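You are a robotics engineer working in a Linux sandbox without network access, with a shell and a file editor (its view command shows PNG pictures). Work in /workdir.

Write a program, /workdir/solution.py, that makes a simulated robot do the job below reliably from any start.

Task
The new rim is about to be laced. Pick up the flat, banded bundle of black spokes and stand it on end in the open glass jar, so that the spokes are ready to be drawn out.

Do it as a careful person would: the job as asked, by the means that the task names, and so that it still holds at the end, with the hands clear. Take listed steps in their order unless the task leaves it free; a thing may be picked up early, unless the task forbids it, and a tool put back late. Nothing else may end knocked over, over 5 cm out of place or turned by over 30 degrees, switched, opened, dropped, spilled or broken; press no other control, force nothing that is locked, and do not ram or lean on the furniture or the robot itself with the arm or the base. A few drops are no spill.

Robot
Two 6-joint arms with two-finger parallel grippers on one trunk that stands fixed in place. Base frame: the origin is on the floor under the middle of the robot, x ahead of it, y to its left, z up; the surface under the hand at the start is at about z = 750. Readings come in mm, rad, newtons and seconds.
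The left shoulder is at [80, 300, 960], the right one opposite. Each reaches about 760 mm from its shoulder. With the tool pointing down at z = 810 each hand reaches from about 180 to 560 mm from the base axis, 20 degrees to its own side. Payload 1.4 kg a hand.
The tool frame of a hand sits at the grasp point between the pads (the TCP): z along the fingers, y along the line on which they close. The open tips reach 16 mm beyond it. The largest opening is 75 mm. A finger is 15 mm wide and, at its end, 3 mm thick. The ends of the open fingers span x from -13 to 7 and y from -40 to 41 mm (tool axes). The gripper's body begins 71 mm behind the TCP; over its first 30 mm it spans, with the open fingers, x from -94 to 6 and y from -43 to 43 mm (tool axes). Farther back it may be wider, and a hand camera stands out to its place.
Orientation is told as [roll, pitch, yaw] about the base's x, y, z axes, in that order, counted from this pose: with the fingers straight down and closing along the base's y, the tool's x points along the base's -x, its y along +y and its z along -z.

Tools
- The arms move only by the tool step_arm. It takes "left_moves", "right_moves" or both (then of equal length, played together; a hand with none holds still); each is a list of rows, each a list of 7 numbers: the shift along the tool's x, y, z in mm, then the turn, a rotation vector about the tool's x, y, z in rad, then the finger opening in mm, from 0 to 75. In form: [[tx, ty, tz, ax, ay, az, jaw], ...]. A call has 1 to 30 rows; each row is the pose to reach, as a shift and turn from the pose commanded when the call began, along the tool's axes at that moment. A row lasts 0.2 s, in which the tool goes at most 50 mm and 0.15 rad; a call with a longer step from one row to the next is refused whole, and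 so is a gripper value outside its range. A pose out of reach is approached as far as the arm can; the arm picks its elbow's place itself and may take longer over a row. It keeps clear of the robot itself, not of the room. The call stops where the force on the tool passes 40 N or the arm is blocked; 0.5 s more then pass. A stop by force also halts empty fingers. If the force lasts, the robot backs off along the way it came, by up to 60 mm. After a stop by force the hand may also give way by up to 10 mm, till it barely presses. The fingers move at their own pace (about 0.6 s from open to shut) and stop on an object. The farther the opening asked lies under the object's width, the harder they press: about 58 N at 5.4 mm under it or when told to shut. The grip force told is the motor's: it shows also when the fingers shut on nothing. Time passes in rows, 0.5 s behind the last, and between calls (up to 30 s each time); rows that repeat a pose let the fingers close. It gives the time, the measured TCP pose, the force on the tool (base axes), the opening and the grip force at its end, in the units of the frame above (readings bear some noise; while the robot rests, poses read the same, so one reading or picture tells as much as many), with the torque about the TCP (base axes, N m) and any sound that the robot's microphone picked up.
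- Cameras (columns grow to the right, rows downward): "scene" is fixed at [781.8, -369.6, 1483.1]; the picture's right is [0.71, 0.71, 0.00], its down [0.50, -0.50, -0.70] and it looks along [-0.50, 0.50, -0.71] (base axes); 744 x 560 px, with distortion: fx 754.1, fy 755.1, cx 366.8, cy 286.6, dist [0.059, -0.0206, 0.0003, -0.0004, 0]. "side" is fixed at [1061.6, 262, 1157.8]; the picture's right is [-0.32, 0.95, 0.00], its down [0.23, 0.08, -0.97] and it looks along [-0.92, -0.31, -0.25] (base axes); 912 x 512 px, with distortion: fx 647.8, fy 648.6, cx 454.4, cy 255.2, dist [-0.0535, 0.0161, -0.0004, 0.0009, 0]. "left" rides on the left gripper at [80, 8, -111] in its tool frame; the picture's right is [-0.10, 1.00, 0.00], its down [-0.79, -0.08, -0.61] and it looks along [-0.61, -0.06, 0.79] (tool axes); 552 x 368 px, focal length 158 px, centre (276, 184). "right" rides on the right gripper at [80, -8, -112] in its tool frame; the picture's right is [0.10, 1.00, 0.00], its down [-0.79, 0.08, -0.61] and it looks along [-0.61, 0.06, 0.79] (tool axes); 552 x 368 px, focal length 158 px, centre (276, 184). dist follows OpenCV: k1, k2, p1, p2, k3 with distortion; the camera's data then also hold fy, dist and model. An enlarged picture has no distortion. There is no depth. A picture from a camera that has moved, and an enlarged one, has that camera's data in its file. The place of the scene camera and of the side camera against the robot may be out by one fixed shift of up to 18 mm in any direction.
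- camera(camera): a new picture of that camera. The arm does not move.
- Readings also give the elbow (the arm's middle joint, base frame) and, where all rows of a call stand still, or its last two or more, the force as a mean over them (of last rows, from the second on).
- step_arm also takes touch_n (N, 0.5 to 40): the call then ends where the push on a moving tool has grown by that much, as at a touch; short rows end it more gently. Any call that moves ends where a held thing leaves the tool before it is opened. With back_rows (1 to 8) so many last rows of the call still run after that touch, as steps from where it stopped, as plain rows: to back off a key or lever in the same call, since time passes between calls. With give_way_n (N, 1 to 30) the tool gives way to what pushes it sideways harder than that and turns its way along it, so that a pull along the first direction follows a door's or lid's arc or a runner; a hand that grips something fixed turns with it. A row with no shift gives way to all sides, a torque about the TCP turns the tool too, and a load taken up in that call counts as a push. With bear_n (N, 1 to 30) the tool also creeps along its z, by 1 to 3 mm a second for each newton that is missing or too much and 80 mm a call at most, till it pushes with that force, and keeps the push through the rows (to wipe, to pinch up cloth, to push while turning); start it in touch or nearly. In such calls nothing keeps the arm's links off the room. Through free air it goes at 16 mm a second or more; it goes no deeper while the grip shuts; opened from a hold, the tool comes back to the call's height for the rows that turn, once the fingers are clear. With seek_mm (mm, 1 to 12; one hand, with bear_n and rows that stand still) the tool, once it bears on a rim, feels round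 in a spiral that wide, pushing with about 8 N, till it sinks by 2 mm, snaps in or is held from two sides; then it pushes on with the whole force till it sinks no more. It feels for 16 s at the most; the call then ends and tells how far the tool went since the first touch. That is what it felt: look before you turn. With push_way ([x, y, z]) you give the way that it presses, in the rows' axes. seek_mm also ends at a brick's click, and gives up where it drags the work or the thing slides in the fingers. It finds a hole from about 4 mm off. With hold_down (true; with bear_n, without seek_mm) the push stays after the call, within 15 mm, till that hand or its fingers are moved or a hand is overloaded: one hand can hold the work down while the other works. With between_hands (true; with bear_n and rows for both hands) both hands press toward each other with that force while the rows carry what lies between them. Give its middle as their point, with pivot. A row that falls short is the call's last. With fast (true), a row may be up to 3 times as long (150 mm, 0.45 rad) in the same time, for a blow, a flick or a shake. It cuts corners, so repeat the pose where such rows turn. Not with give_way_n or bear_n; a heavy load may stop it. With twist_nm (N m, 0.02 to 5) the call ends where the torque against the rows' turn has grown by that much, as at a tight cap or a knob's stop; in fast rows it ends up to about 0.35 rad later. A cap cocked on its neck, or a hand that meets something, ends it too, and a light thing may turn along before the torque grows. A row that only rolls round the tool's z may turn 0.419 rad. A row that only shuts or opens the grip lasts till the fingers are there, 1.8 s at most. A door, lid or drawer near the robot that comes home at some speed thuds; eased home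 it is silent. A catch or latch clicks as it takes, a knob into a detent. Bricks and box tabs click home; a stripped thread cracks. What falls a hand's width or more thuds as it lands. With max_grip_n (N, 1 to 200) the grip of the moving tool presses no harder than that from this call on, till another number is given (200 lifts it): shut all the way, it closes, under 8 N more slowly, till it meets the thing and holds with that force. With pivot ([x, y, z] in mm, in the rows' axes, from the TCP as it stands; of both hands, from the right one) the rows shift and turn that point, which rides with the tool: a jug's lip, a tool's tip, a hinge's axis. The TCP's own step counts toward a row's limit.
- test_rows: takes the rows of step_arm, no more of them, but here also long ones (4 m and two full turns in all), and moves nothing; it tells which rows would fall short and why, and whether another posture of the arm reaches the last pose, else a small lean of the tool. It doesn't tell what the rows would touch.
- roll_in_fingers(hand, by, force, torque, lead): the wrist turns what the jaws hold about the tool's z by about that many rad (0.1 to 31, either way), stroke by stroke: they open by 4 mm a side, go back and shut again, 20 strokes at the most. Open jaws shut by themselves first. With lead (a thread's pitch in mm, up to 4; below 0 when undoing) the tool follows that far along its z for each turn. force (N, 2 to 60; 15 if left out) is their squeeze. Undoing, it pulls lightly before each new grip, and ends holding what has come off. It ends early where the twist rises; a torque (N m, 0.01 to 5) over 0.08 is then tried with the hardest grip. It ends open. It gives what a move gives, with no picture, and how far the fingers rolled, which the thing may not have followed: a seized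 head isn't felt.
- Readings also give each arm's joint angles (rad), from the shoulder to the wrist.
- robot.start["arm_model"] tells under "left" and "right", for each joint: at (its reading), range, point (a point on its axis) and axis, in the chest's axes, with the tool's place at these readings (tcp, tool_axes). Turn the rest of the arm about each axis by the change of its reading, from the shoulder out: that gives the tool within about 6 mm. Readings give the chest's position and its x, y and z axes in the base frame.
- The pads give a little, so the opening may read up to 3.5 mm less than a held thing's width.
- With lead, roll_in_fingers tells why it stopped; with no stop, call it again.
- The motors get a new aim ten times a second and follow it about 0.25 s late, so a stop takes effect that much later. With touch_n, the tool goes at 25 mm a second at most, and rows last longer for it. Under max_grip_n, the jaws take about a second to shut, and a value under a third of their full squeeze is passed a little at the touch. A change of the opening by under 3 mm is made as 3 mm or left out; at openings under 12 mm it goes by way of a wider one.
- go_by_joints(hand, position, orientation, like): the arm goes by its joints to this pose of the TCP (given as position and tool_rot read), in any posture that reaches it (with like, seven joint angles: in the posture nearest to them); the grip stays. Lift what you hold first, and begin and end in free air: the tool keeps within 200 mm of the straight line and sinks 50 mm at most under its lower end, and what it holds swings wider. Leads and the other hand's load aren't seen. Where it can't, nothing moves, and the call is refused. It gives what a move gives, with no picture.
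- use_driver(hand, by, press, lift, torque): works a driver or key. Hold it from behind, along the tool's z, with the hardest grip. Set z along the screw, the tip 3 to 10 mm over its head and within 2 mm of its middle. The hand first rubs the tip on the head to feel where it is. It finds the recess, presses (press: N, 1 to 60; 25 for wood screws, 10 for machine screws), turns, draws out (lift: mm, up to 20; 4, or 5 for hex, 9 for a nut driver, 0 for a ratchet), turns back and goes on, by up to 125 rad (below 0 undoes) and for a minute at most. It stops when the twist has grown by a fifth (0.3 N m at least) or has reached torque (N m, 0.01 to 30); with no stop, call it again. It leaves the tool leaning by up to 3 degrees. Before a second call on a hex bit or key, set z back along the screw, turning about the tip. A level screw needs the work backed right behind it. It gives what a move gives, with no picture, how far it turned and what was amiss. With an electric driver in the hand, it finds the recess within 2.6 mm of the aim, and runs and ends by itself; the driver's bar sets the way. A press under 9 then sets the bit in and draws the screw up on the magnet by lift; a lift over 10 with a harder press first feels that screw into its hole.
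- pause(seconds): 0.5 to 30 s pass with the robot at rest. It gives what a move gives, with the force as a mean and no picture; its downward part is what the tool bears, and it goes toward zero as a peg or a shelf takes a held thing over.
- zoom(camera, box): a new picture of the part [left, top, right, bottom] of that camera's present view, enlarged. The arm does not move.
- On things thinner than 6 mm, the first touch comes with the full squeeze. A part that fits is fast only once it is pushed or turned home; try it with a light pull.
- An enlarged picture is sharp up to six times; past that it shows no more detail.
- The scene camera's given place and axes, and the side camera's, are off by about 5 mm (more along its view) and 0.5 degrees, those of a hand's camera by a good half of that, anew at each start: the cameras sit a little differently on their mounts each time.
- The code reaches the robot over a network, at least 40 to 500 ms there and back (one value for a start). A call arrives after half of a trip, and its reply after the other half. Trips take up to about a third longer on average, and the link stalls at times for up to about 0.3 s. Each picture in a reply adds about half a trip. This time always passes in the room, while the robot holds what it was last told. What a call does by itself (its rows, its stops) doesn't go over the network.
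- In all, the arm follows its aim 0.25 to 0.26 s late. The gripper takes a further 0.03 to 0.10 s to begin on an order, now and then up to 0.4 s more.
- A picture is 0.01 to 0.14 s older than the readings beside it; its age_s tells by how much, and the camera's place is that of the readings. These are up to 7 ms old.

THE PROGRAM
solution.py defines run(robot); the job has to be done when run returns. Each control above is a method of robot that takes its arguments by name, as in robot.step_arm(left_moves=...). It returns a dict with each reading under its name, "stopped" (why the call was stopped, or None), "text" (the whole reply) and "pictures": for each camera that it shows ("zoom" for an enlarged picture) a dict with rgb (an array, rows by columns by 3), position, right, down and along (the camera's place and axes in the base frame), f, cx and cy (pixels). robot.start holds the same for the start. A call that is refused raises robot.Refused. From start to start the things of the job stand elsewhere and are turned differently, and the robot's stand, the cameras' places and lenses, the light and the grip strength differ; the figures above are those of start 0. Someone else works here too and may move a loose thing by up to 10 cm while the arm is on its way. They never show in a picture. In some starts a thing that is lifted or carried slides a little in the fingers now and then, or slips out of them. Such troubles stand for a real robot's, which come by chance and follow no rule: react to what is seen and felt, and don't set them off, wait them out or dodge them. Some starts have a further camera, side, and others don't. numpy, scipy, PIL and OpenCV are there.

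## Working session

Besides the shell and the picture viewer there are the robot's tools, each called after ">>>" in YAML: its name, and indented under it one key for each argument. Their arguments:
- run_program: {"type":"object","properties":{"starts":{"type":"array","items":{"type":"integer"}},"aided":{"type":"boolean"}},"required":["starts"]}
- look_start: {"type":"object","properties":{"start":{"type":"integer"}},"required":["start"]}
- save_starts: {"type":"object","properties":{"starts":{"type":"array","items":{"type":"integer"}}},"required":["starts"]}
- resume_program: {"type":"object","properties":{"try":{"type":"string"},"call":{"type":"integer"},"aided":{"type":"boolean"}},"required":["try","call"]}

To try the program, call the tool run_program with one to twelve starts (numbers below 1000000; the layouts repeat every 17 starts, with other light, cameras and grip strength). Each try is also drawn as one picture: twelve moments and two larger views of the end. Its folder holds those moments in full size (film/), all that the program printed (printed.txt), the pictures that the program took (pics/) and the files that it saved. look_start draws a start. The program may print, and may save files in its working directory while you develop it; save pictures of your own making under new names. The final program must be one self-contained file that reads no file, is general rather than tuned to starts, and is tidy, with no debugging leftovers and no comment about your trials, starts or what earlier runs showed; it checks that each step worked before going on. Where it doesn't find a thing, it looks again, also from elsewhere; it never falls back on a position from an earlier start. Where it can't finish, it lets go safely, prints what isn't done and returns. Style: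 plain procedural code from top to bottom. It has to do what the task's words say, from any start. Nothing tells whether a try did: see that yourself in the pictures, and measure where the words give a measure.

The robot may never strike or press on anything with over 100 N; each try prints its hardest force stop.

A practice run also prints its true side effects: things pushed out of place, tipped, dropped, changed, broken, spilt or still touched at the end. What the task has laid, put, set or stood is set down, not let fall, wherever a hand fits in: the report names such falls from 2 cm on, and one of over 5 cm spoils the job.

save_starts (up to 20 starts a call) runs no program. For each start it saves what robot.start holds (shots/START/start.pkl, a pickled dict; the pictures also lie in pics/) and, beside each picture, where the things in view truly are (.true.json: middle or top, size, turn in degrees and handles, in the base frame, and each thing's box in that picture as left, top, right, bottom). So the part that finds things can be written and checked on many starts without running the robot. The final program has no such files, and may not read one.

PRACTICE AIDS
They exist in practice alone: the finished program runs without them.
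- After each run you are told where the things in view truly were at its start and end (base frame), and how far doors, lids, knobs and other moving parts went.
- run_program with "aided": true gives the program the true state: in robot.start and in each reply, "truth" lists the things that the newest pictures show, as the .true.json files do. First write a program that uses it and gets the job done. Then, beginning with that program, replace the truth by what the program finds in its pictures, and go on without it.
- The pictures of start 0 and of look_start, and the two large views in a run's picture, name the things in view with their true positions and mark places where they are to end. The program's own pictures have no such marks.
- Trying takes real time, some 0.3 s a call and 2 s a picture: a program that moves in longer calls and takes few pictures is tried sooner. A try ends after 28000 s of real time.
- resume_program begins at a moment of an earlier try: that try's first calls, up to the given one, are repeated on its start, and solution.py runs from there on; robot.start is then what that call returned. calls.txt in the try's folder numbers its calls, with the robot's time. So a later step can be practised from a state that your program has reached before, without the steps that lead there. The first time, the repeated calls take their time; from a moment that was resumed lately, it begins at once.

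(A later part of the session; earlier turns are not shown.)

View /tmp/m_scene0.png

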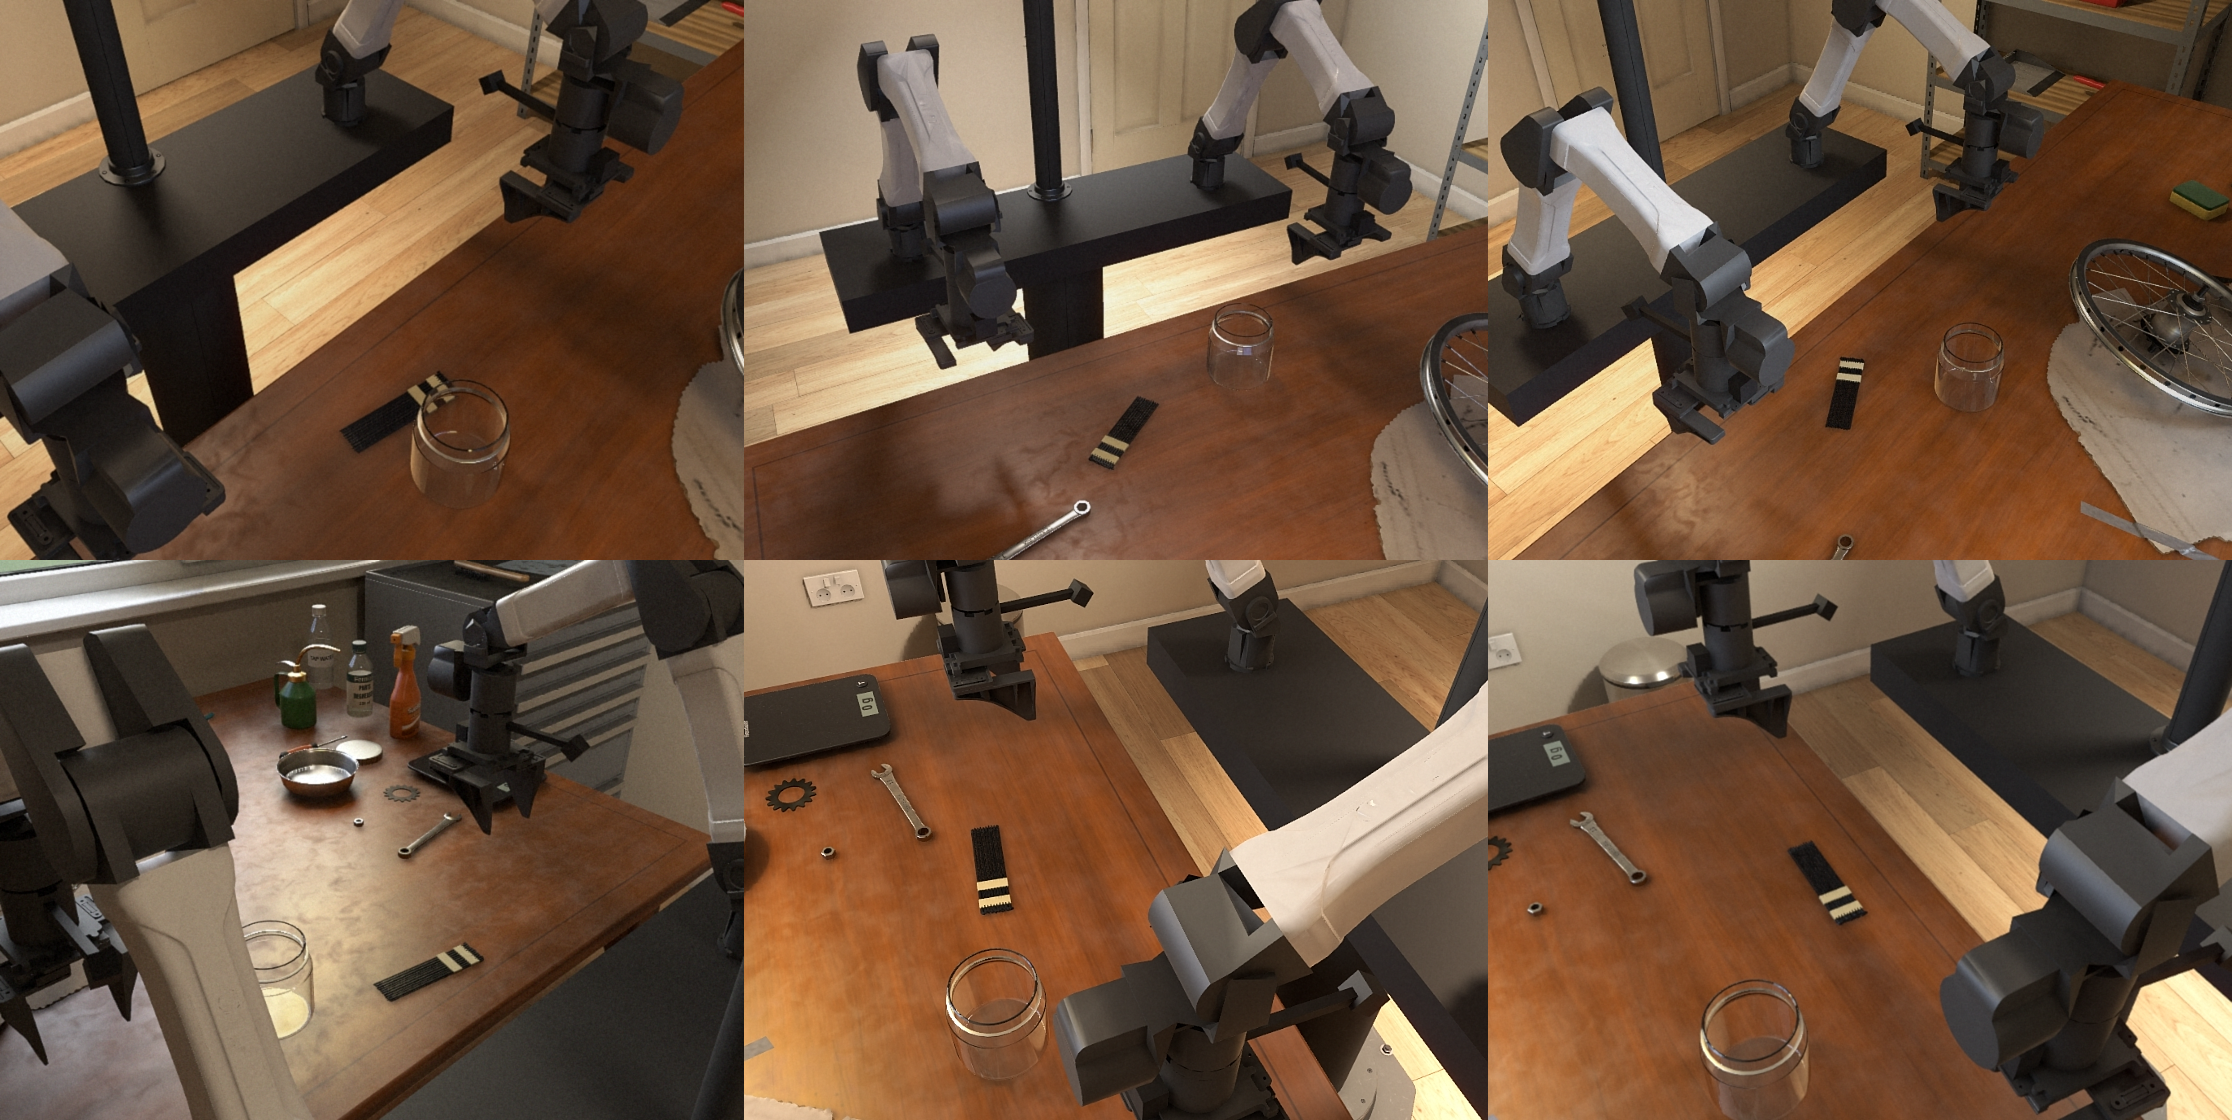

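View /tmp/m_scene1.png

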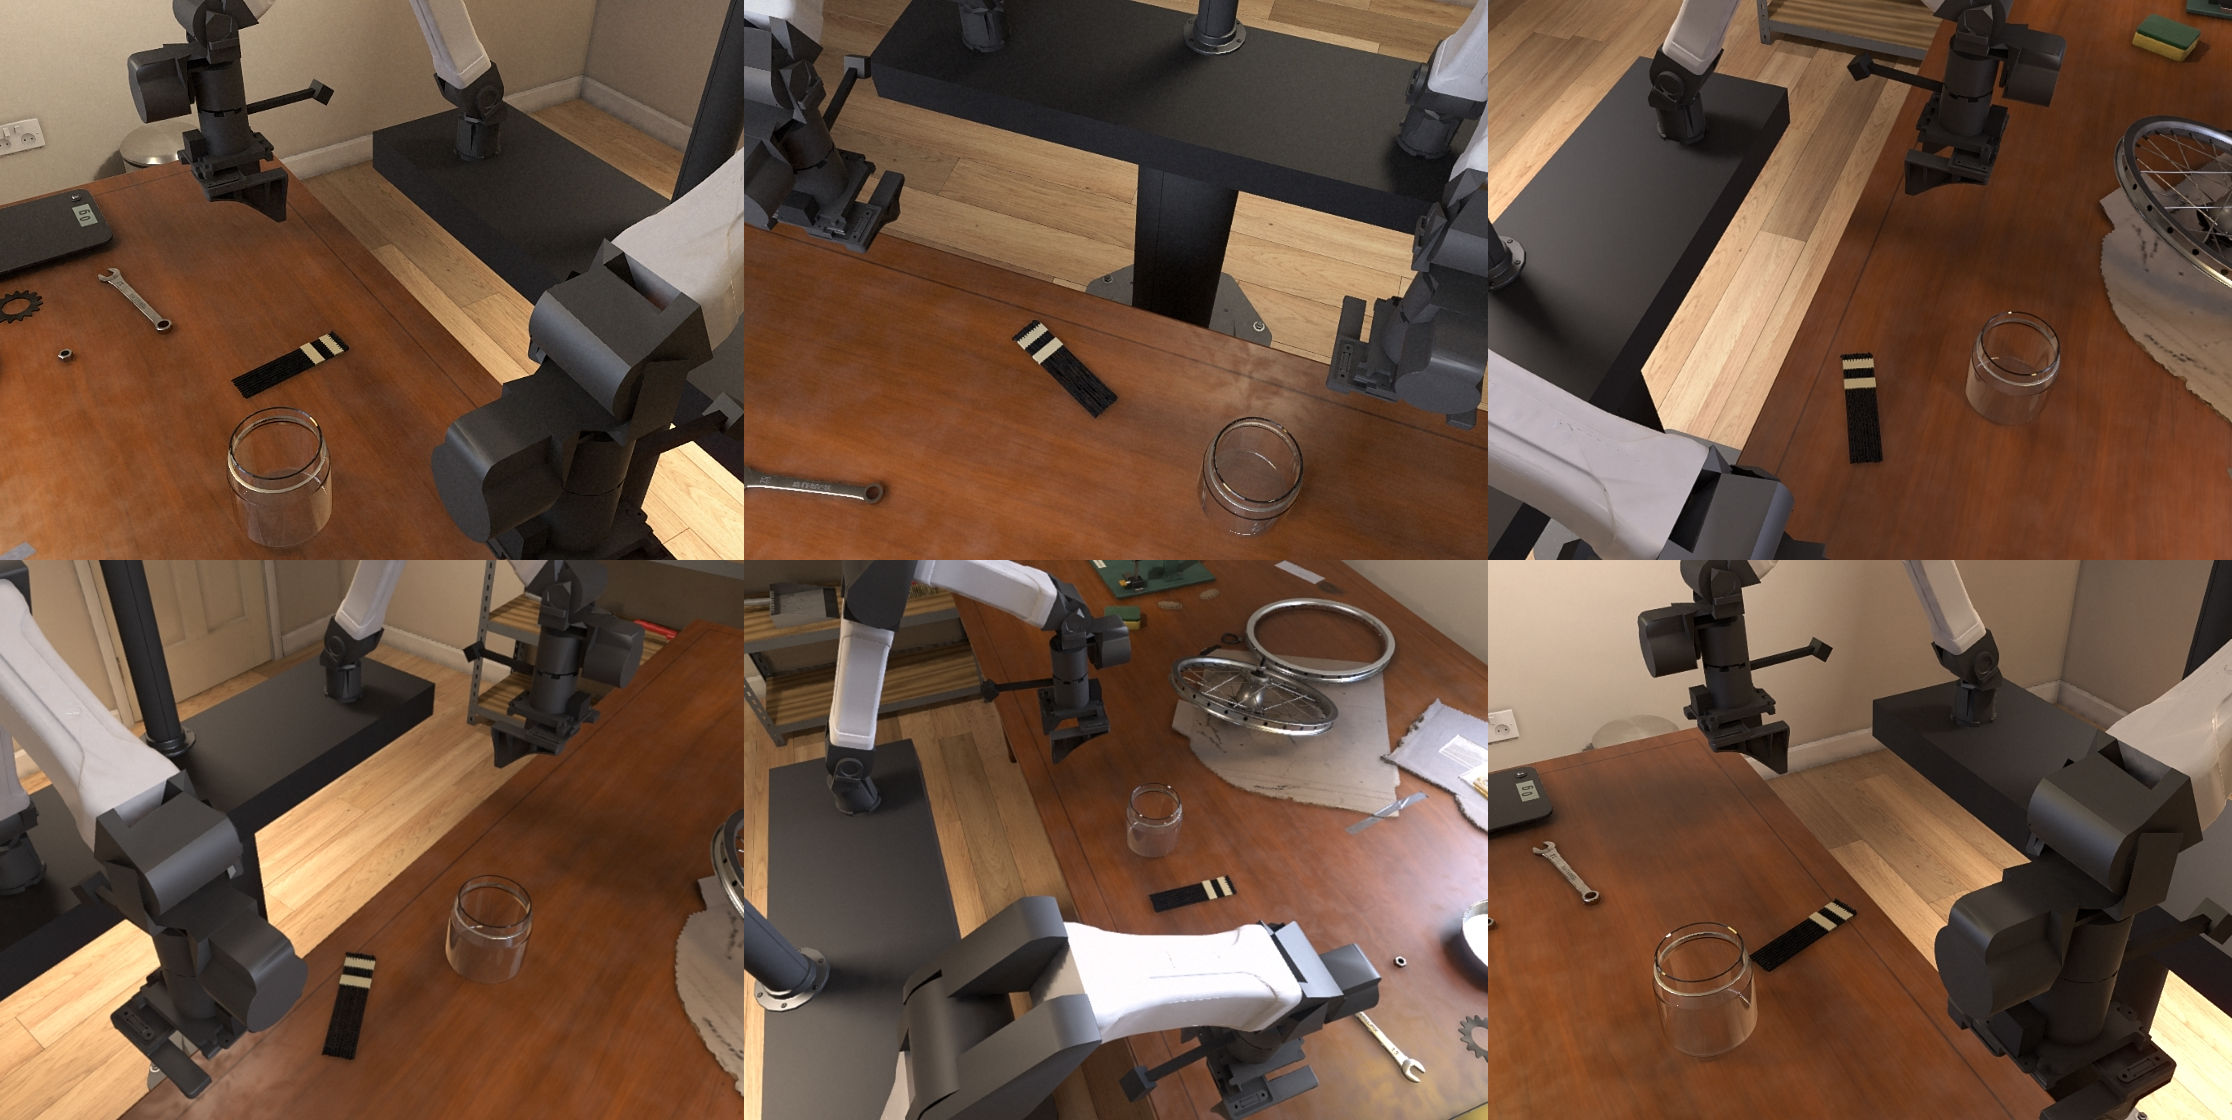

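View /tmp/m_scene2.png

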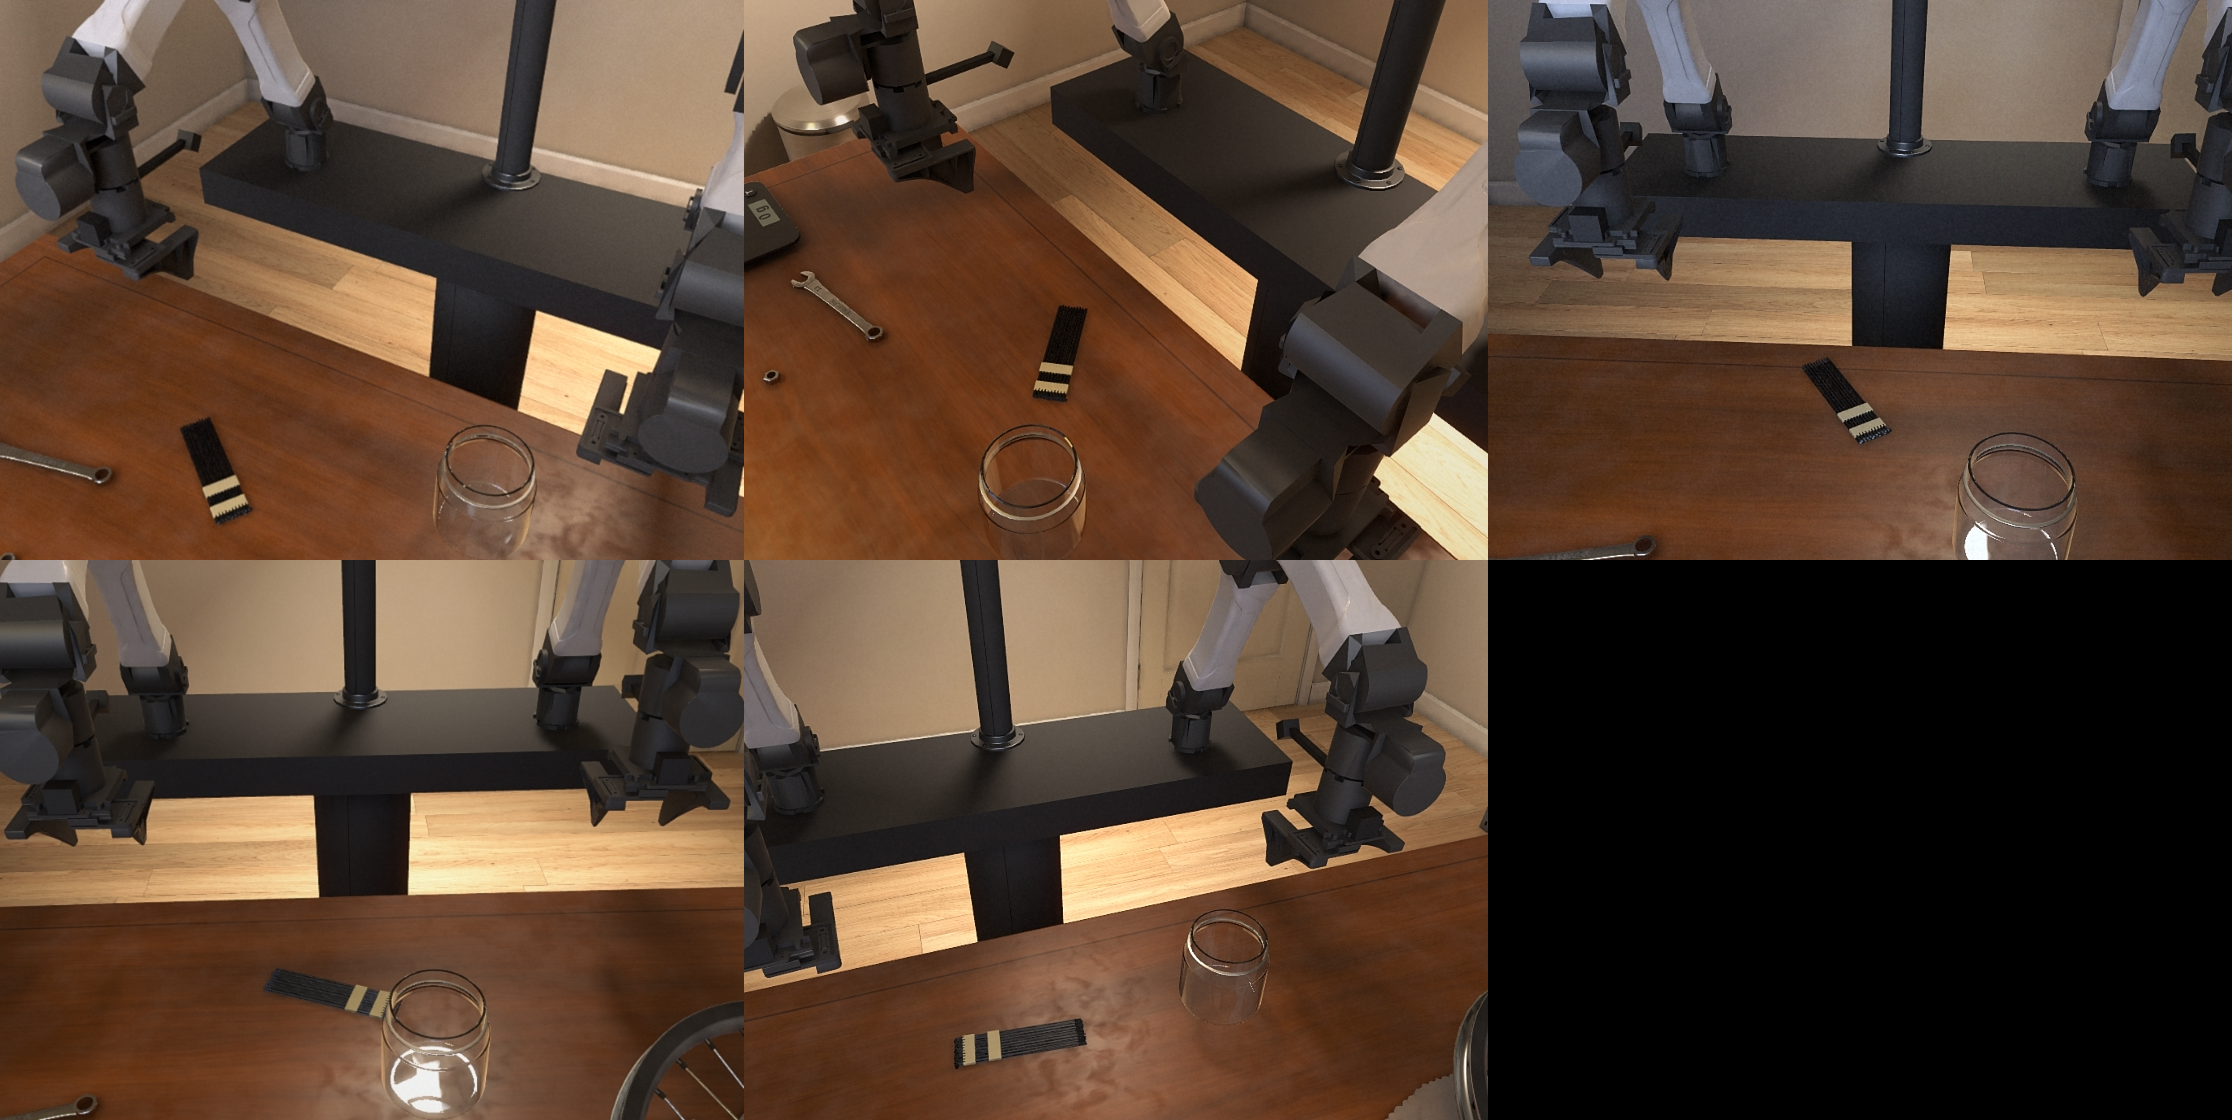

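```bash
cd /workdir; mkdir -p dev; cat > dev/common.py <<'E'
import pickle,json,glob,cv2
import numpy as np
def load(i):
    s=pickle.load(open(f'/workdir/shots/{i}/start.pkl','rb'))
    t={c:{o['name']:o for o in json.load(open(f'/workdir/shots/{i}/pics/000_{c}.true.json'))['things']} for c in s['pictures']}
    return s,t
def project(p,P):
    P=np.asarray(P,float)-p['position']
    z=P@p['along']; x=P@p['right']/z; y=P@p['down']/z
    if 'dist' in p:
        k1,k2,p1,p2,k3=p['dist']; r2=x*x+y*y; g=1+r2*(k1+r2*(k2+r2*k3))
        x,y=x*g+2*p1*x*y+p2*(r2+2*x*x),y*g+p1*(r2+2*y*y)+2*p2*x*y
    return np.stack([p['cx']+p['f']*x,p['cy']+p.get('fy',p['f'])*y],-1)
def corners(o):
    a=np.radians(o['yaw']); u=np.array([np.cos(a),np.sin(a),0]); v=np.array([-u[1],u[0],0]); w=np.array([0,0,1.])
    s=np.array(o['size'])/2
    return np.array([np.array(o['centre'])+i*s[0]*u+j*s[1]*v+k*s[2]*w for i in(-1,1) for j in(-1,1) for k in (-1,1)])
E
cat > dev/e1.py <<'E'
from common import *
for i in range(17):
    s,t=load(i)
    out=[]
    for c,p in s['pictures'].items():
        o=t[c]['bundle of spokes']
        if 'box' not in o: out.append(c+' -'); continue
        q=project(p,corners(o)); b=np.r_[q.min(0),q.max(0)]
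        out.append(f"{c} {np.round(np.array(o['box'])-b).astype(int)}")
    print(i,' | '.join(out))
E
cd dev; python3 e1.py; cd ..; python3 -c "
from PIL import Image
for cam,w,h in (('right',552,368),('left',552,368)):
    im=Image.new('RGB',(w*4,h*3))
    for j,i in enumerate(range(12)):
        im.paste(Image.open(f'shots/{i}/pics/000_{cam}.png').resize((w,h)),(w*(j%4),h*(j//4)))
    im.save(f'/tmp/m_{cam}.png')
w,h=608,341
im=Image.new('RGB',(w*3,h*6))
for j in range(17):
    im.paste(Image.open(f'shots/{j}/pics/000_side.png').resize((w,h)),(w*(j%3),h*(j//3)))
im.save('/tmp/m_side.png')
"
```

```text
0 scene [ 4 -3 -8 -3] | right [ 3  6 -1  6] | left [0 8 0 5] | side [74 10  8 -6]
1 scene [ 7 -4  6 -6] | right [26  8 -1 -6] | left [-20  -8 -14  -5] | side [  1  -8   0 -10]
2 scene [ -5  -9  -5 -10] | right [ 4 10  3  8] | left [-11 -10  -7  -7] | side [-1 -8 -2 -9]
3 scene [-3 -8 -2 -9] | right [ -7  -4  -9 -10] | left [ 58  -7 -21  -8] | side [-5 -8 -4 -7]
4 scene [-9 -7 -7 -8] | right [ 6  1  2 -4] | left [-24  -4 -15  -3] | side [-1 -2 -1 -3]
5 scene [-1 -2 -2 -4] | right [ 4 -6  5 -7] | left [27  4 12  4] | side [-4 -3 -4 -3]
6 scene [3 1 3 1] | right [ 4 -6 -2 -5] | left [ 7 12  0  8] | side [ 1 -4  2 -4]
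7 scene [-7 -5 -8 -8] | right [-3 14 -9 13] | left [-3 -3 -2 -4] | side [-3 -8 -4 -9]
8 scene [-4 -1 -2  0] | right [ 9 -8 21 -4] | left [-3  5 -5  5] | side [ -2  -9  -3 -10]
9 scene [ 2 -3  2 -4] | right [-2  3 -6  2] | left [ 1 -3 -1 -2] | side [ 3 -9  2 -9]
10 scene [ 3 -3  2 -4] | right [-1 -7 -5 -8] | left [12  8 -1  3] | side [ 0 -4  2 -5]
11 scene [ 0  0 -2 -2] | right [ 2 -1 -3  0] | left [ 0 -6 -2 -6] | side [ 1 -3  2 -5]
12 scene [-3  1  0  1] | right [14 -5  5 -9] | left [10 -6  2 -3] | side [ 2 -8  3 -9]
13 scene [-3 -1 -5  0] | right [ 0 -2  5 -4] | left [  7 -19  -1 -13] | side [ 0 -2  0 -3]
14 scene [ 0 -5  2 -4] | right [-4  2 -7 -2] | left [-31 -18 -15  -9] | side [ 1 -6 -1 -8]
15 scene [  3 -14  -7 -18] | right [ 4 -3  4 -4] | left [ 8 -3  5 -5] | side [-2 -7 -2 -9]
16 scene [-7  5 -5  5] | right [ -5   8 -11  11] | left [  9 -17   3 -11] | side [ 1 -3  1 -3]
```

View /tmp/m_right.png

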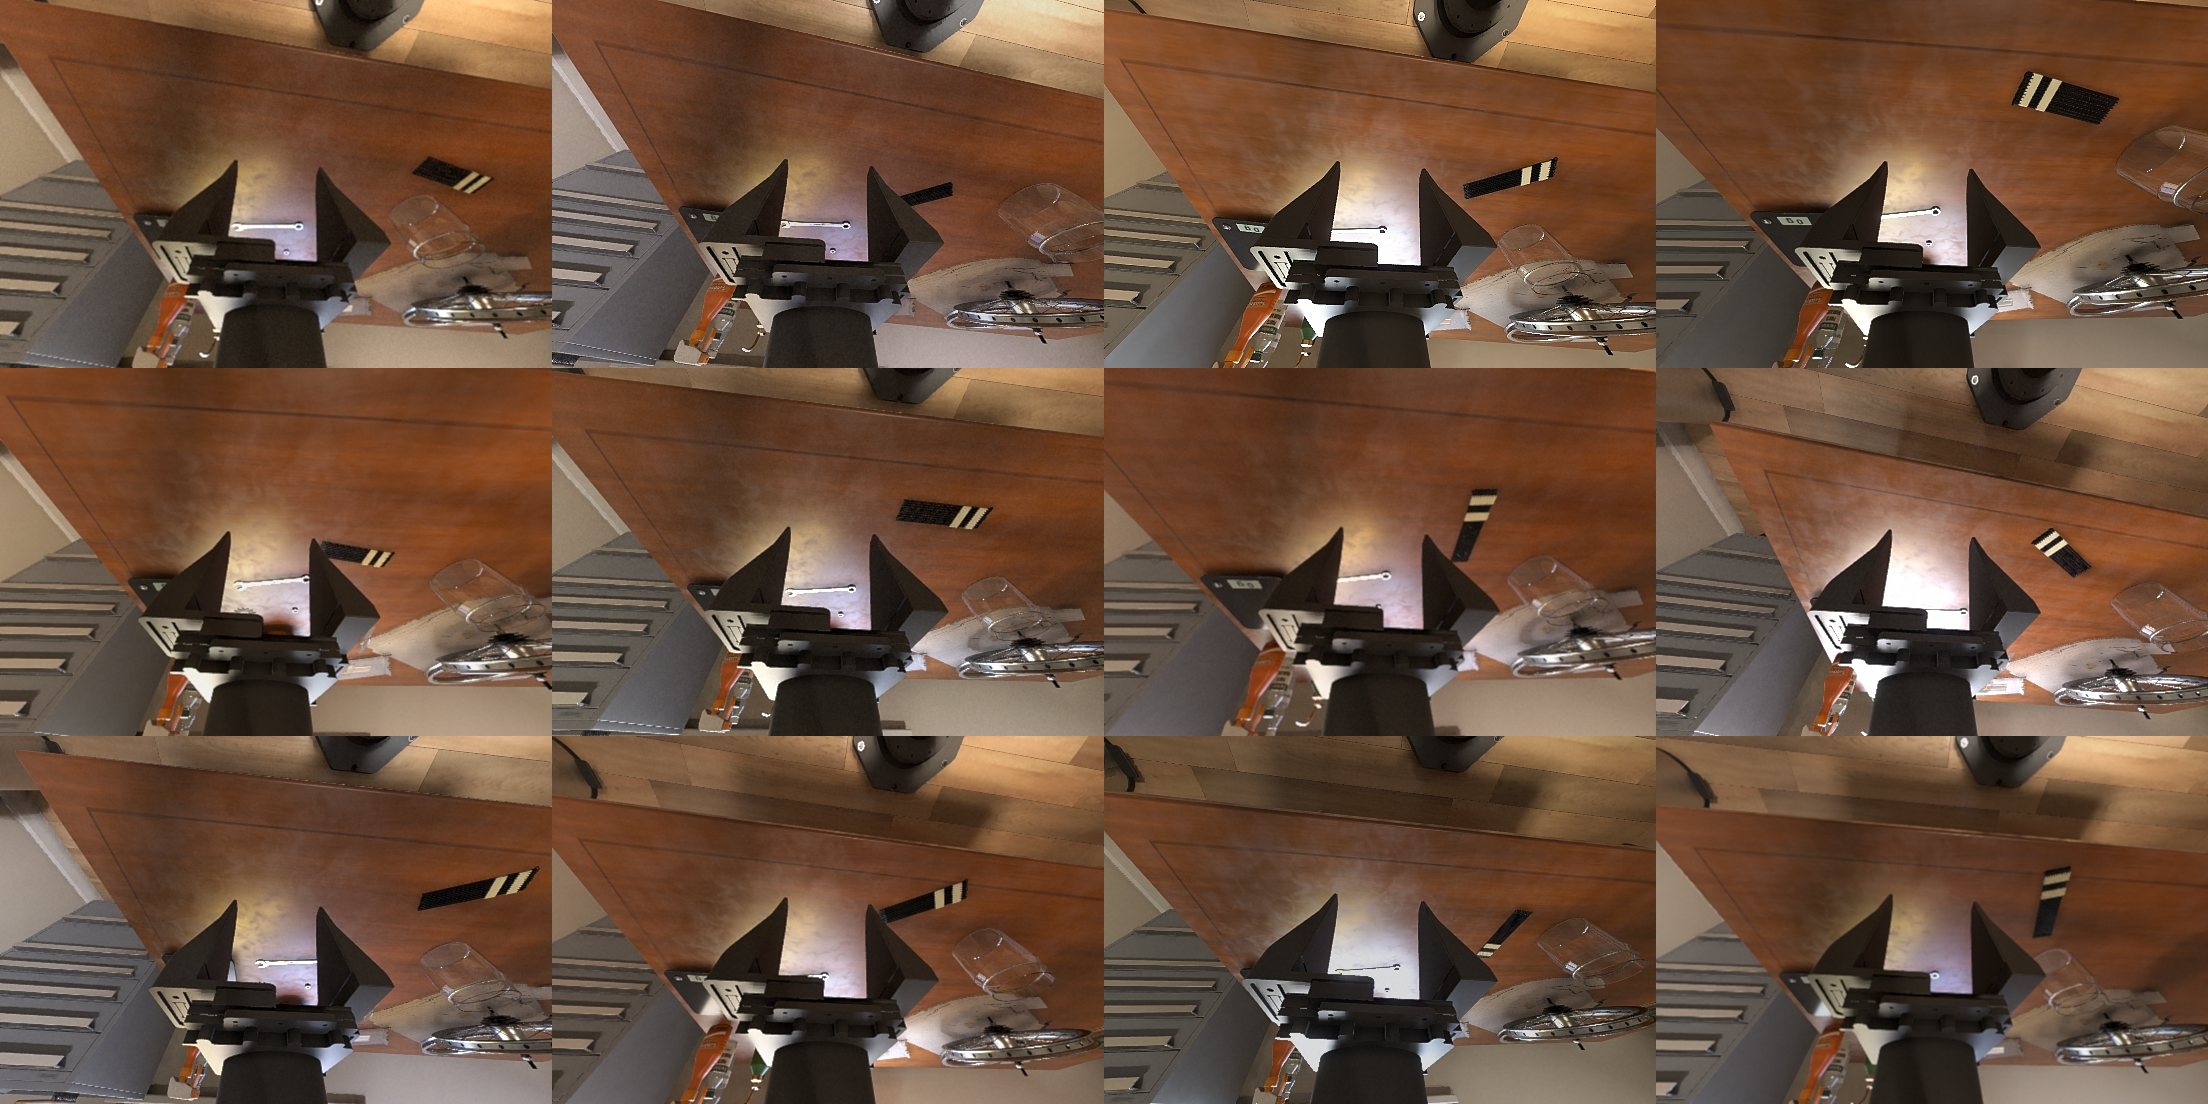

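```bash
cd /workdir; cat > solution.py <<'E'
import numpy as np, pickle, time
from scipy.spatial.transform import Rotation as Rot
R0=np.diag([-1.,1,-1])
LOG=[]
def pose(r,h): return np.array(r[h+'_position']), Rot.from_euler('xyz',r[h+'_tool_rot']).as_matrix()@R0
def project(p,P):
    P=np.asarray(P,float)-p['position']
    z=P@p['along']; x=P@p['right']/z; y=P@p['down']/z
    return np.stack([p['cx']+p['f']*x,p['cy']+p.get('fy',p['f'])*y],-1)
def rows(r,h,p,R,jaw,mm=30,rad=0.1):
    p0,Ra=pose(r,h)
    d=Ra.T@(p-p0); w=Rot.from_matrix(Ra.T@R).as_rotvec()
    n=int(max(1,np.ceil(np.linalg.norm(d)/mm),np.ceil(np.linalg.norm(w)/rad)))
    return [list(map(float,np.r_[d*k/n,w*k/n,jaw])) for k in range(1,n+1)]
def run(robot):
    r=robot.start
    T={o['name']:o for o in r['truth']} if isinstance(r['truth'],list) else r['truth']
    print(type(r['truth']), str(r['truth'])[:500])
    b=T['bundle of spokes']; j=T['glass jar']
    def rec(tag,x):
        LOG.append((tag,x)); print('---',tag,list(x.get('pictures',{}))); print(x['text']); return x
    for o in (b,j):
        for cam in ('scene','side'):
            u,v=project(r['pictures'][cam],o['centre'])
            H,W=r['pictures'][cam]['rgb'].shape[:2]
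            u=np.clip(u,80,W-80); v=np.clip(v,80,H-80)
            x=rec('zoom',robot.zoom(camera=cam,box=[int(u-80),int(v-80),int(u+80),int(v+80)]))
            print({k:(v if k!='rgb' else v.shape) for k,v in x['pictures']['zoom'].items()})
    x=rec('zoom',robot.zoom(camera='right',box=[200,120,360,240]))
    print({k:(v if k!='rgb' else v.shape) for k,v in x['pictures']['zoom'].items()})
    a=np.radians(b['yaw']); u=np.array([np.cos(a),np.sin(a),0])
    R=Rot.from_euler('z',a).as_matrix()@R0
    p=np.array(b['centre'])+u*55; p[2]=850
    rw=rows(r,'right',p,R,60)
    x=robot.test_rows(right_moves=rw); print(x)
    r=rec('move',robot.step_arm(right_moves=rw)); print(p)
    r=rec('move',robot.step_arm(right_moves=rows(r,'right',p,R,60)))
    rec('zoom',robot.zoom(camera='right',box=[150,30,400,250]))
    p[2]=800
    r=rec('move',robot.step_arm(right_moves=rows(r,'right',p,R,60)))
    rec('zoom',robot.zoom(camera='right',box=[150,30,400,250]))
    q,_=pose(r,'right')
    u,v=project(robot.start['pictures']['side'],q)
    rec('zoom',robot.zoom(camera='side',box=[int(u-80),int(v-120),int(u+80),int(v+40)]))
    rec('cam',robot.camera(camera='scene'))
    pickle.dump(LOG,open('log.pkl','wb'))
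E
```

```text
(no output)
```

>>> run_program:
  starts: [4]
  aided: true

```text
start 4: the program ran to its end; ended at 8 s after 13 calls; force stops 0; side effects: none; picture: runs/002_start4/film.png
truly, at the start (base frame, mm): bundle of spokes middle [502.0, -139.0, 752.0], turned 81.0 degrees; glass jar middle [550.0, 100.0, 801.0], turned -90.0 degrees; spoke nipple middle [613.0, 340.0, 876.0], turned 37.0 degrees; spoke nipple middle [608.0, 374.0, 870.0], turned 27.0 degrees; spoke nipple middle [625.0, 306.0, 878.0], turned 32.0 degrees; spanner middle [585.0, -300.0, 754.0], turned -78.0 degrees; spoke nipple middle [611.0, 409.0, 863.0], turned 42.0 degrees; spoke nipple middle [644.0, 276.0, 878.0], turned 31.0 degrees; spoke nipple middle [622.0, 442.0, 853.0], turned 23.0 degrees; spoke nipple middle [668.0, 250.0, 875.0], turned 34.0 degrees; spoke 3 anticlockwise of the valve hole middle [671.0, 358.0, 842.0], turned to -0.0 degrees (shut 0.0, open 25.0); spoke 5 anticlockwise of the valve hole middle [674.0, 342.0, 842.0], turned to 0.0 degrees (shut 0.0, open 25.0); spoke 4 anticlockwise of the valve hole middle [678.0, 368.0, 867.0], turned to -0.0 degrees (shut 0.0, open 25.0); spoke 2 anticlockwise of the valve hole middle [677.0, 383.0, 862.0], turned to -0.0 degrees (shut 0.0, open 25.0); spoke 6 anticlockwise of the valve hole middle [706.0, 309.0, 867.0], turned to -0.0 degrees (shut 0.0, open 25.0); spoke nipple middle [698.0, 231.0, 870.0], turned 22.0 degrees
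truly, at the end (base frame, mm): bundle of spokes middle [502.0, -139.0, 752.0], turned 81.0 degrees; glass jar middle [550.0, 100.0, 801.0], turned -90.0 degrees; spoke nipple middle [613.0, 340.0, 876.0], turned 37.0 degrees; spoke nipple middle [608.0, 374.0, 870.0], turned 27.0 degrees; spoke nipple middle [625.0, 306.0, 878.0], turned 32.0 degrees; spanner middle [585.0, -300.0, 754.0], turned -78.0 degrees; spoke nipple middle [611.0, 409.0, 863.0], turned 42.0 degrees; axle nut middle [690.0, -235.0, 754.0], turned -90.0 degrees; spoke nipple middle [644.0, 276.0, 878.0], turned 31.0 degrees; spoke nipple middle [622.0, 442.0, 853.0], turned 23.0 degrees; spoke nipple middle [668.0, 250.0, 875.0], turned 34.0 degrees; spoke 3 anticlockwise of the valve hole middle [671.0, 358.0, 842.0], turned to -0.0 degrees (shut 0.0, open 25.0); spoke 5 anticlockwise of the valve hole middle [674.0, 342.0, 842.0], turned to 0.0 degrees (shut 0.0, open 25.0); spoke 4 anticlockwise of the valve hole middle [678.0, 368.0, 867.0], turned to -0.0 degrees (shut 0.0, open 25.0); spoke 2 anticlockwise of the valve hole middle [677.0, 383.0, 862.0], turned to -0.0 degrees (shut 0.0, open 25.0); spoke 6 anticlockwise of the valve hole middle [706.0, 309.0, 867.0], turned to -0.0 degrees (shut 0.0, open 25.0)
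truly, parts that move: spoke 3 anticlockwise of the valve hole turns from 0 (shut) to 25 (open) degrees: -0 at the start, -0 to -0 on the way, -0 at the end; spoke 5 anticlockwise of the valve hole turns from 0 (shut) to 25 (open) degrees: 0 at the start, 0 to 0 on the way, 0 at the end; spoke 4 anticlockwise of the valve hole turns from 0 (shut) to 25 (open) degrees: -0 at the start, -0 to -0 on the way, -0 at the end; spoke 2 anticlockwise of the valve hole turns from 0 (shut) to 25 (open) degrees: -0 at the start, -0 to -0 on the way, -0 at the end; spoke 6 anticlockwise of the valve hole turns from 0 (shut) to 25 (open) degrees: -0 at the start, -0 to -0 on the way, -0 at the end
4, -4.4, -1.0]
right_ft_torque: [0.13, -0.16, -0.06]
right_finger_gap: 59.9
right_gripper_force: 0.1
right_joint angles: [0.504, 1.239, 0.0, 0.387, 1.494, 1.573, -0.857]
right_elbow: [296.0, -169.9, 1046.1]
right hand out of reach, approached as far as the arm can: row 15 (row 15: joint 4 at its end (1 is at the shoulder); short by 8.0 mm and 0.035 rad)
right joints allow a turn about the tool's z of: [0.0, -1.047]
chest position: [-0.0, -0.1, 959.9]
chest axes: [[1.0, 0.0, 0.0], [0.0, 1.0, 0.0], [0.0, 0.0, 1.0]]
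[510.60389558 -84.67714127 850.        ]
--- move []
clock: 5.9
left_position: [397.5, 303.2, 885.7]
left_tool_rot: [0.007, -0.002, 0.0]
left_contact_force: [0.6, 1.0, 1.0]
left_ft_torque: [0.02, 0.04, 0.02]
left_finger_gap: 75.1
left_gripper_force: 0.0
left_joint angles: [-0.005, 0.466, 0.0, 1.627, 1.047, 1.578, -0.005]
left_elbow: [198.9, 301.0, 1196.2]
right_position: [516.4, -86.2, 852.4]
right_tool_rot: [-0.042, -0.035, 1.379]
right_contact_force: [3.0, 1.5, -0.2]
right_ft_torque: [0.11, -0.23, -0.04]
right_finger_gap: 59.9
right_gripper_force: 0.1
right_joint angles: [0.504, 1.264, 0.0, 0.332, 1.492, 1.571, -0.873]
right_elbow: [298.1, -169.0, 1040.0]
right hand out of reach, approached as far as the arm can: row 1 (row 1: joint 4 at its end (1 is at the shoulder); short by 5.0 mm and 0.052 rad)
right joints allow a turn about the tool's z of: [0.0, -1.047]
chest position: [-0.0, -0.1, 959.9]
chest axes: [[1.0, 0.0, 0.0], [0.0, 1.0, 0.0], [0.0, 0.0, 1.0]]
--- zoom ['zoom']
1.67 times; it has an f, cx and cy of its own
--- move []
clock: 7.2
left_position: [397.5, 303.2, 885.7]
left_tool_rot: [0.007, -0.003, 0.0]
left_contact_force: [0.1, -0.5, -0.5]
left_ft_torque: [0.01, 0.0, 0.04]
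left_finger_gap: 75.1
left_gripper_force: 0.1
left_joint angles: [-0.005, 0.466, 0.0, 1.627, 1.047, 1.578, -0.005]
left_elbow: [198.9, 301.0, 1196.2]
right_position: [498.7, -91.9, 798.2]
right_tool_rot: [0.044, 0.035, 1.418]
right_contact_force: [7.9, 2.4, -0.3]
right_ft_torque: [-0.07, 0.06, -0.03]
right_finger_gap: 59.9
right_gripper_force: 0.1
right_joint angles: [0.513, 1.276, 0.0, 0.534, 1.388, 1.571, -0.902]
right_elbow: [296.9, -166.1, 1037.1]
right joints allow a turn about the tool's z of: [0.175, -1.047]
chest position: [-0.0, -0.1, 959.9]
chest axes: [[1.0, 0.0, 0.0], [0.0, 1.0, 0.0], [0.0, 0.0, 1.0]]
--- zoom ['zoom']
1.67 times; it has an f, cx and cy of its own
--- zoom ['zoom']
3.18 times; it has an f, cx and cy of its own
--- cam ['scene']
taken
```

```bash
cd /workdir; ls -R runs/002_start4; head -c 3500 runs/002_start4/printed.txt; cat runs/002_start4/calls.txt; cat > dev/mont.py <<'E'
import sys
from PIL import Image, ImageDraw
out=sys.argv[1]; cols=int(sys.argv[2]); w=int(sys.argv[3]); fs=sys.argv[4:]
ims=[Image.open(f).convert('RGB') for f in fs]
ims=[i.resize((w,int(i.height*w/i.width))) for i in ims]
h=max(i.height for i in ims)
M=Image.new('RGB',(w*cols,h*((len(ims)+cols-1)//cols)))
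for k,(i,f) in enumerate(zip(ims,fs)):
    ImageDraw.Draw(i).text((3,3),'/'.join(f.split('/')[-3::2]),fill=(0,255,0))
    M.paste(i,(w*(k%cols),h*(k//cols)))
M.save(out)
E
python3 dev/mont.py /tmp/a.png 4 500 runs/002_start4/pics/*zoom*.png
```

```text
runs/002_start4:
calls.txt
film
film.png
log.pkl
pics
printed.txt
solution.py

runs/002_start4/film:
00_0s.png
01_0s.png
02_5s.png
03_5s.png
04_5s.png
05_5s.png
06_8s.png
07_8s.png
08_8s.png
09_8s.png
10_8s.png
11_8s.png

runs/002_start4/pics:
000_left.json
000_left.png
000_right.json
000_right.png
000_scene.json
000_scene.png
000_side.json
000_side.png
001_zoom.json
001_zoom.png
002_zoom.json
002_zoom.png
003_zoom.json
003_zoom.png
004_zoom.json
004_zoom.png
005_zoom.json
005_zoom.png
010_zoom.json
010_zoom.png
012_zoom.json
012_zoom.png
013_zoom.json
013_zoom.png
014_scene.json
014_scene.png
<class 'list'> [{'name': 'bundle of spokes', 'centre': [502.0, -139.0, 752.0], 'size': [148.0, 38.0, 4.0], 'yaw': 81.0, 'tilt': 0, 'foot_top_z': [750.0, 754.0]}, {'name': 'glass jar', 'centre': [550.0, 100.0, 801.0], 'size': [100.0, 100.0, 103.0], 'yaw': -90.0, 'tilt': 0, 'foot_top_z': [750.0, 853.0]}, {'name': 'spoke nipple', 'centre': [613.0, 340.0, 876.0], 'size': [6.0, 6.0, 14.0], 'yaw': 37.0, 'tilt': 76, 'foot_top_z': [871.0, 880.0]}, {'name': 'spoke nipple', 'centre': [608.0, 374.0, 870.0], 'size': [6.0,
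--- zoom ['zoom']
3.53 times; it has an f, cx and cy of its own
{'position': array([ 595.8,  514.2, 1487.2]), 'right': array([-0.9346,  0.3556,  0.    ]), 'down': array([ 0.2586,  0.6797, -0.6864]), 'along': array([-0.2441, -0.6415, -0.7272]), 'f': 2665.6, 'cx': 765.6, 'cy': 185.7, 'age_s': 0.077, 'rgb': (564, 744, 3)}
--- zoom ['zoom']
3.14 times; it has an f, cx and cy of its own
{'position': array([1143.5,  -23.9, 1185.5]), 'right': array([0.0283, 0.9996, 0.    ]), 'down': array([ 0.3067, -0.0087, -0.9518]), 'along': array([-0.9514,  0.0269, -0.3068]), 'f': 1934.7, 'cx': 810.7, 'cy': -304.6, 'age_s': 0.076, 'rgb': (514, 912, 3)}
--- zoom ['zoom']
3.56 times; it has an f, cx and cy of its own
{'position': array([ 595.8,  514.2, 1487.2]), 'right': array([-0.9346,  0.3556,  0.    ]), 'down': array([ 0.2586,  0.6797, -0.6864]), 'along': array([-0.2441, -0.6415, -0.7272]), 'f': 2684.7, 'cx': 732.6, 'cy': -327.2, 'age_s': 0.041, 'rgb': (564, 744, 3)}
--- zoom ['zoom']
3.16 times; it has an f, cx and cy of its own
{'position': array([1143.5,  -23.9, 1185.5]), 'right': array([0.0283, 0.9996, 0.    ]), 'down': array([ 0.3067, -0.0087, -0.9518]), 'along': array([-0.9514,  0.0269, -0.3068]), 'f': 1943.6, 'cx': 150.9, 'cy': -264.5, 'age_s': 0.041, 'rgb': (514, 912, 3)}
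--- zoom ['zoom']
3.07 times; it has an f, cx and cy of its own
{'position': array([ 318. , -310.8,  995.4]), 'right': array([-0.0974,  0.9952, -0.006 ]), 'down': array([0.7848, 0.0805, 0.6146]), 'along': array([ 0.6122,  0.055 , -0.7888]), 'f': 485.9, 'cx': 263.7, 'cy': 196.3, 'age_s': 0.052, 'rgb': (368, 552, 3)}
{'stopped': None, 'text': 'right hand would fall short: row 15 (row 15: joint 4 at its end (1 is at the shoulder); short by 8.0 mm and 0.035 rad; no clear posture reaches the last pose from here; it does with the tool turned by [-0.035, -0.262, 0.0] rad about the base axes)', 'right hand would fall short': 'row 15 (row 15: joint 4 at its end (1 is at the shoulder); short by 8.0 mm and 0.035 rad; no clear posture reaches the last pose from here; it does with the tool turned by [-0.035, -0.262, 0.0] rad about the base axes)', 'truth': [{'name': 'bundle of spokes', 'centre': [502.0, -139.0, 752.0], 'size': [148.0, 38.0, 4.0], 'yaw': 81.0, 'tilt': 0, 'foot_top_z': [750.0, 754.0]}, {'name': 'glass jar', 'centre': [550.0, 100.0, 801.0], 'size': [100.0, 100.0, 103.0], 'yaw': -90.0, 'tilt': 0, 'foot_top_z': [750.0, 853.0]}, {'name': 'spoke nipple', 'centre': [613.0, 340.0, 876.0], 'size': [6.0, 6.0, 14.0], 'yaw': 37.0, 'tilt': 76, 'foot_top_z': [871.0, 880.0]}, {'name': 'spoke nipple', 'centre': [608.0, 374.0, 870.0], 'size': [6.0, 6.0, 14.0], 'yaw': 27.0, 'tilt': 71, 'foot_top_z': [865.0, 876.0]}, {'name': 'spoke nipple', 'centre': [625.0, 306.0, 878.0], 'size': [6.0, 6.0, 14.0], 'yaw': 32.0, 'tilt': 66, 'foot_top_z': [872.0, 883.0]}, {'name': 'spanner', 'centre': [585.0, -300.0, 754.0], 'size': [174.0, 30.0, 9.0], 'yaw': -78.0, 'tilt': 1, 'foot_top_z': [748.0, 759.0], '1 0.1 s zoom
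2 0.4 s zoom
3 0.7 s zoom
4 0.9 s zoom
5 1.2 s zoom
6 1.4 s test_rows
7 5.1 s step_arm
8 5.9 s step_arm
9 6.1 s zoom
10 7.2 s step_arm
11 7.4 s zoom
12 7.7 s zoom
13 7.9 s camera
```

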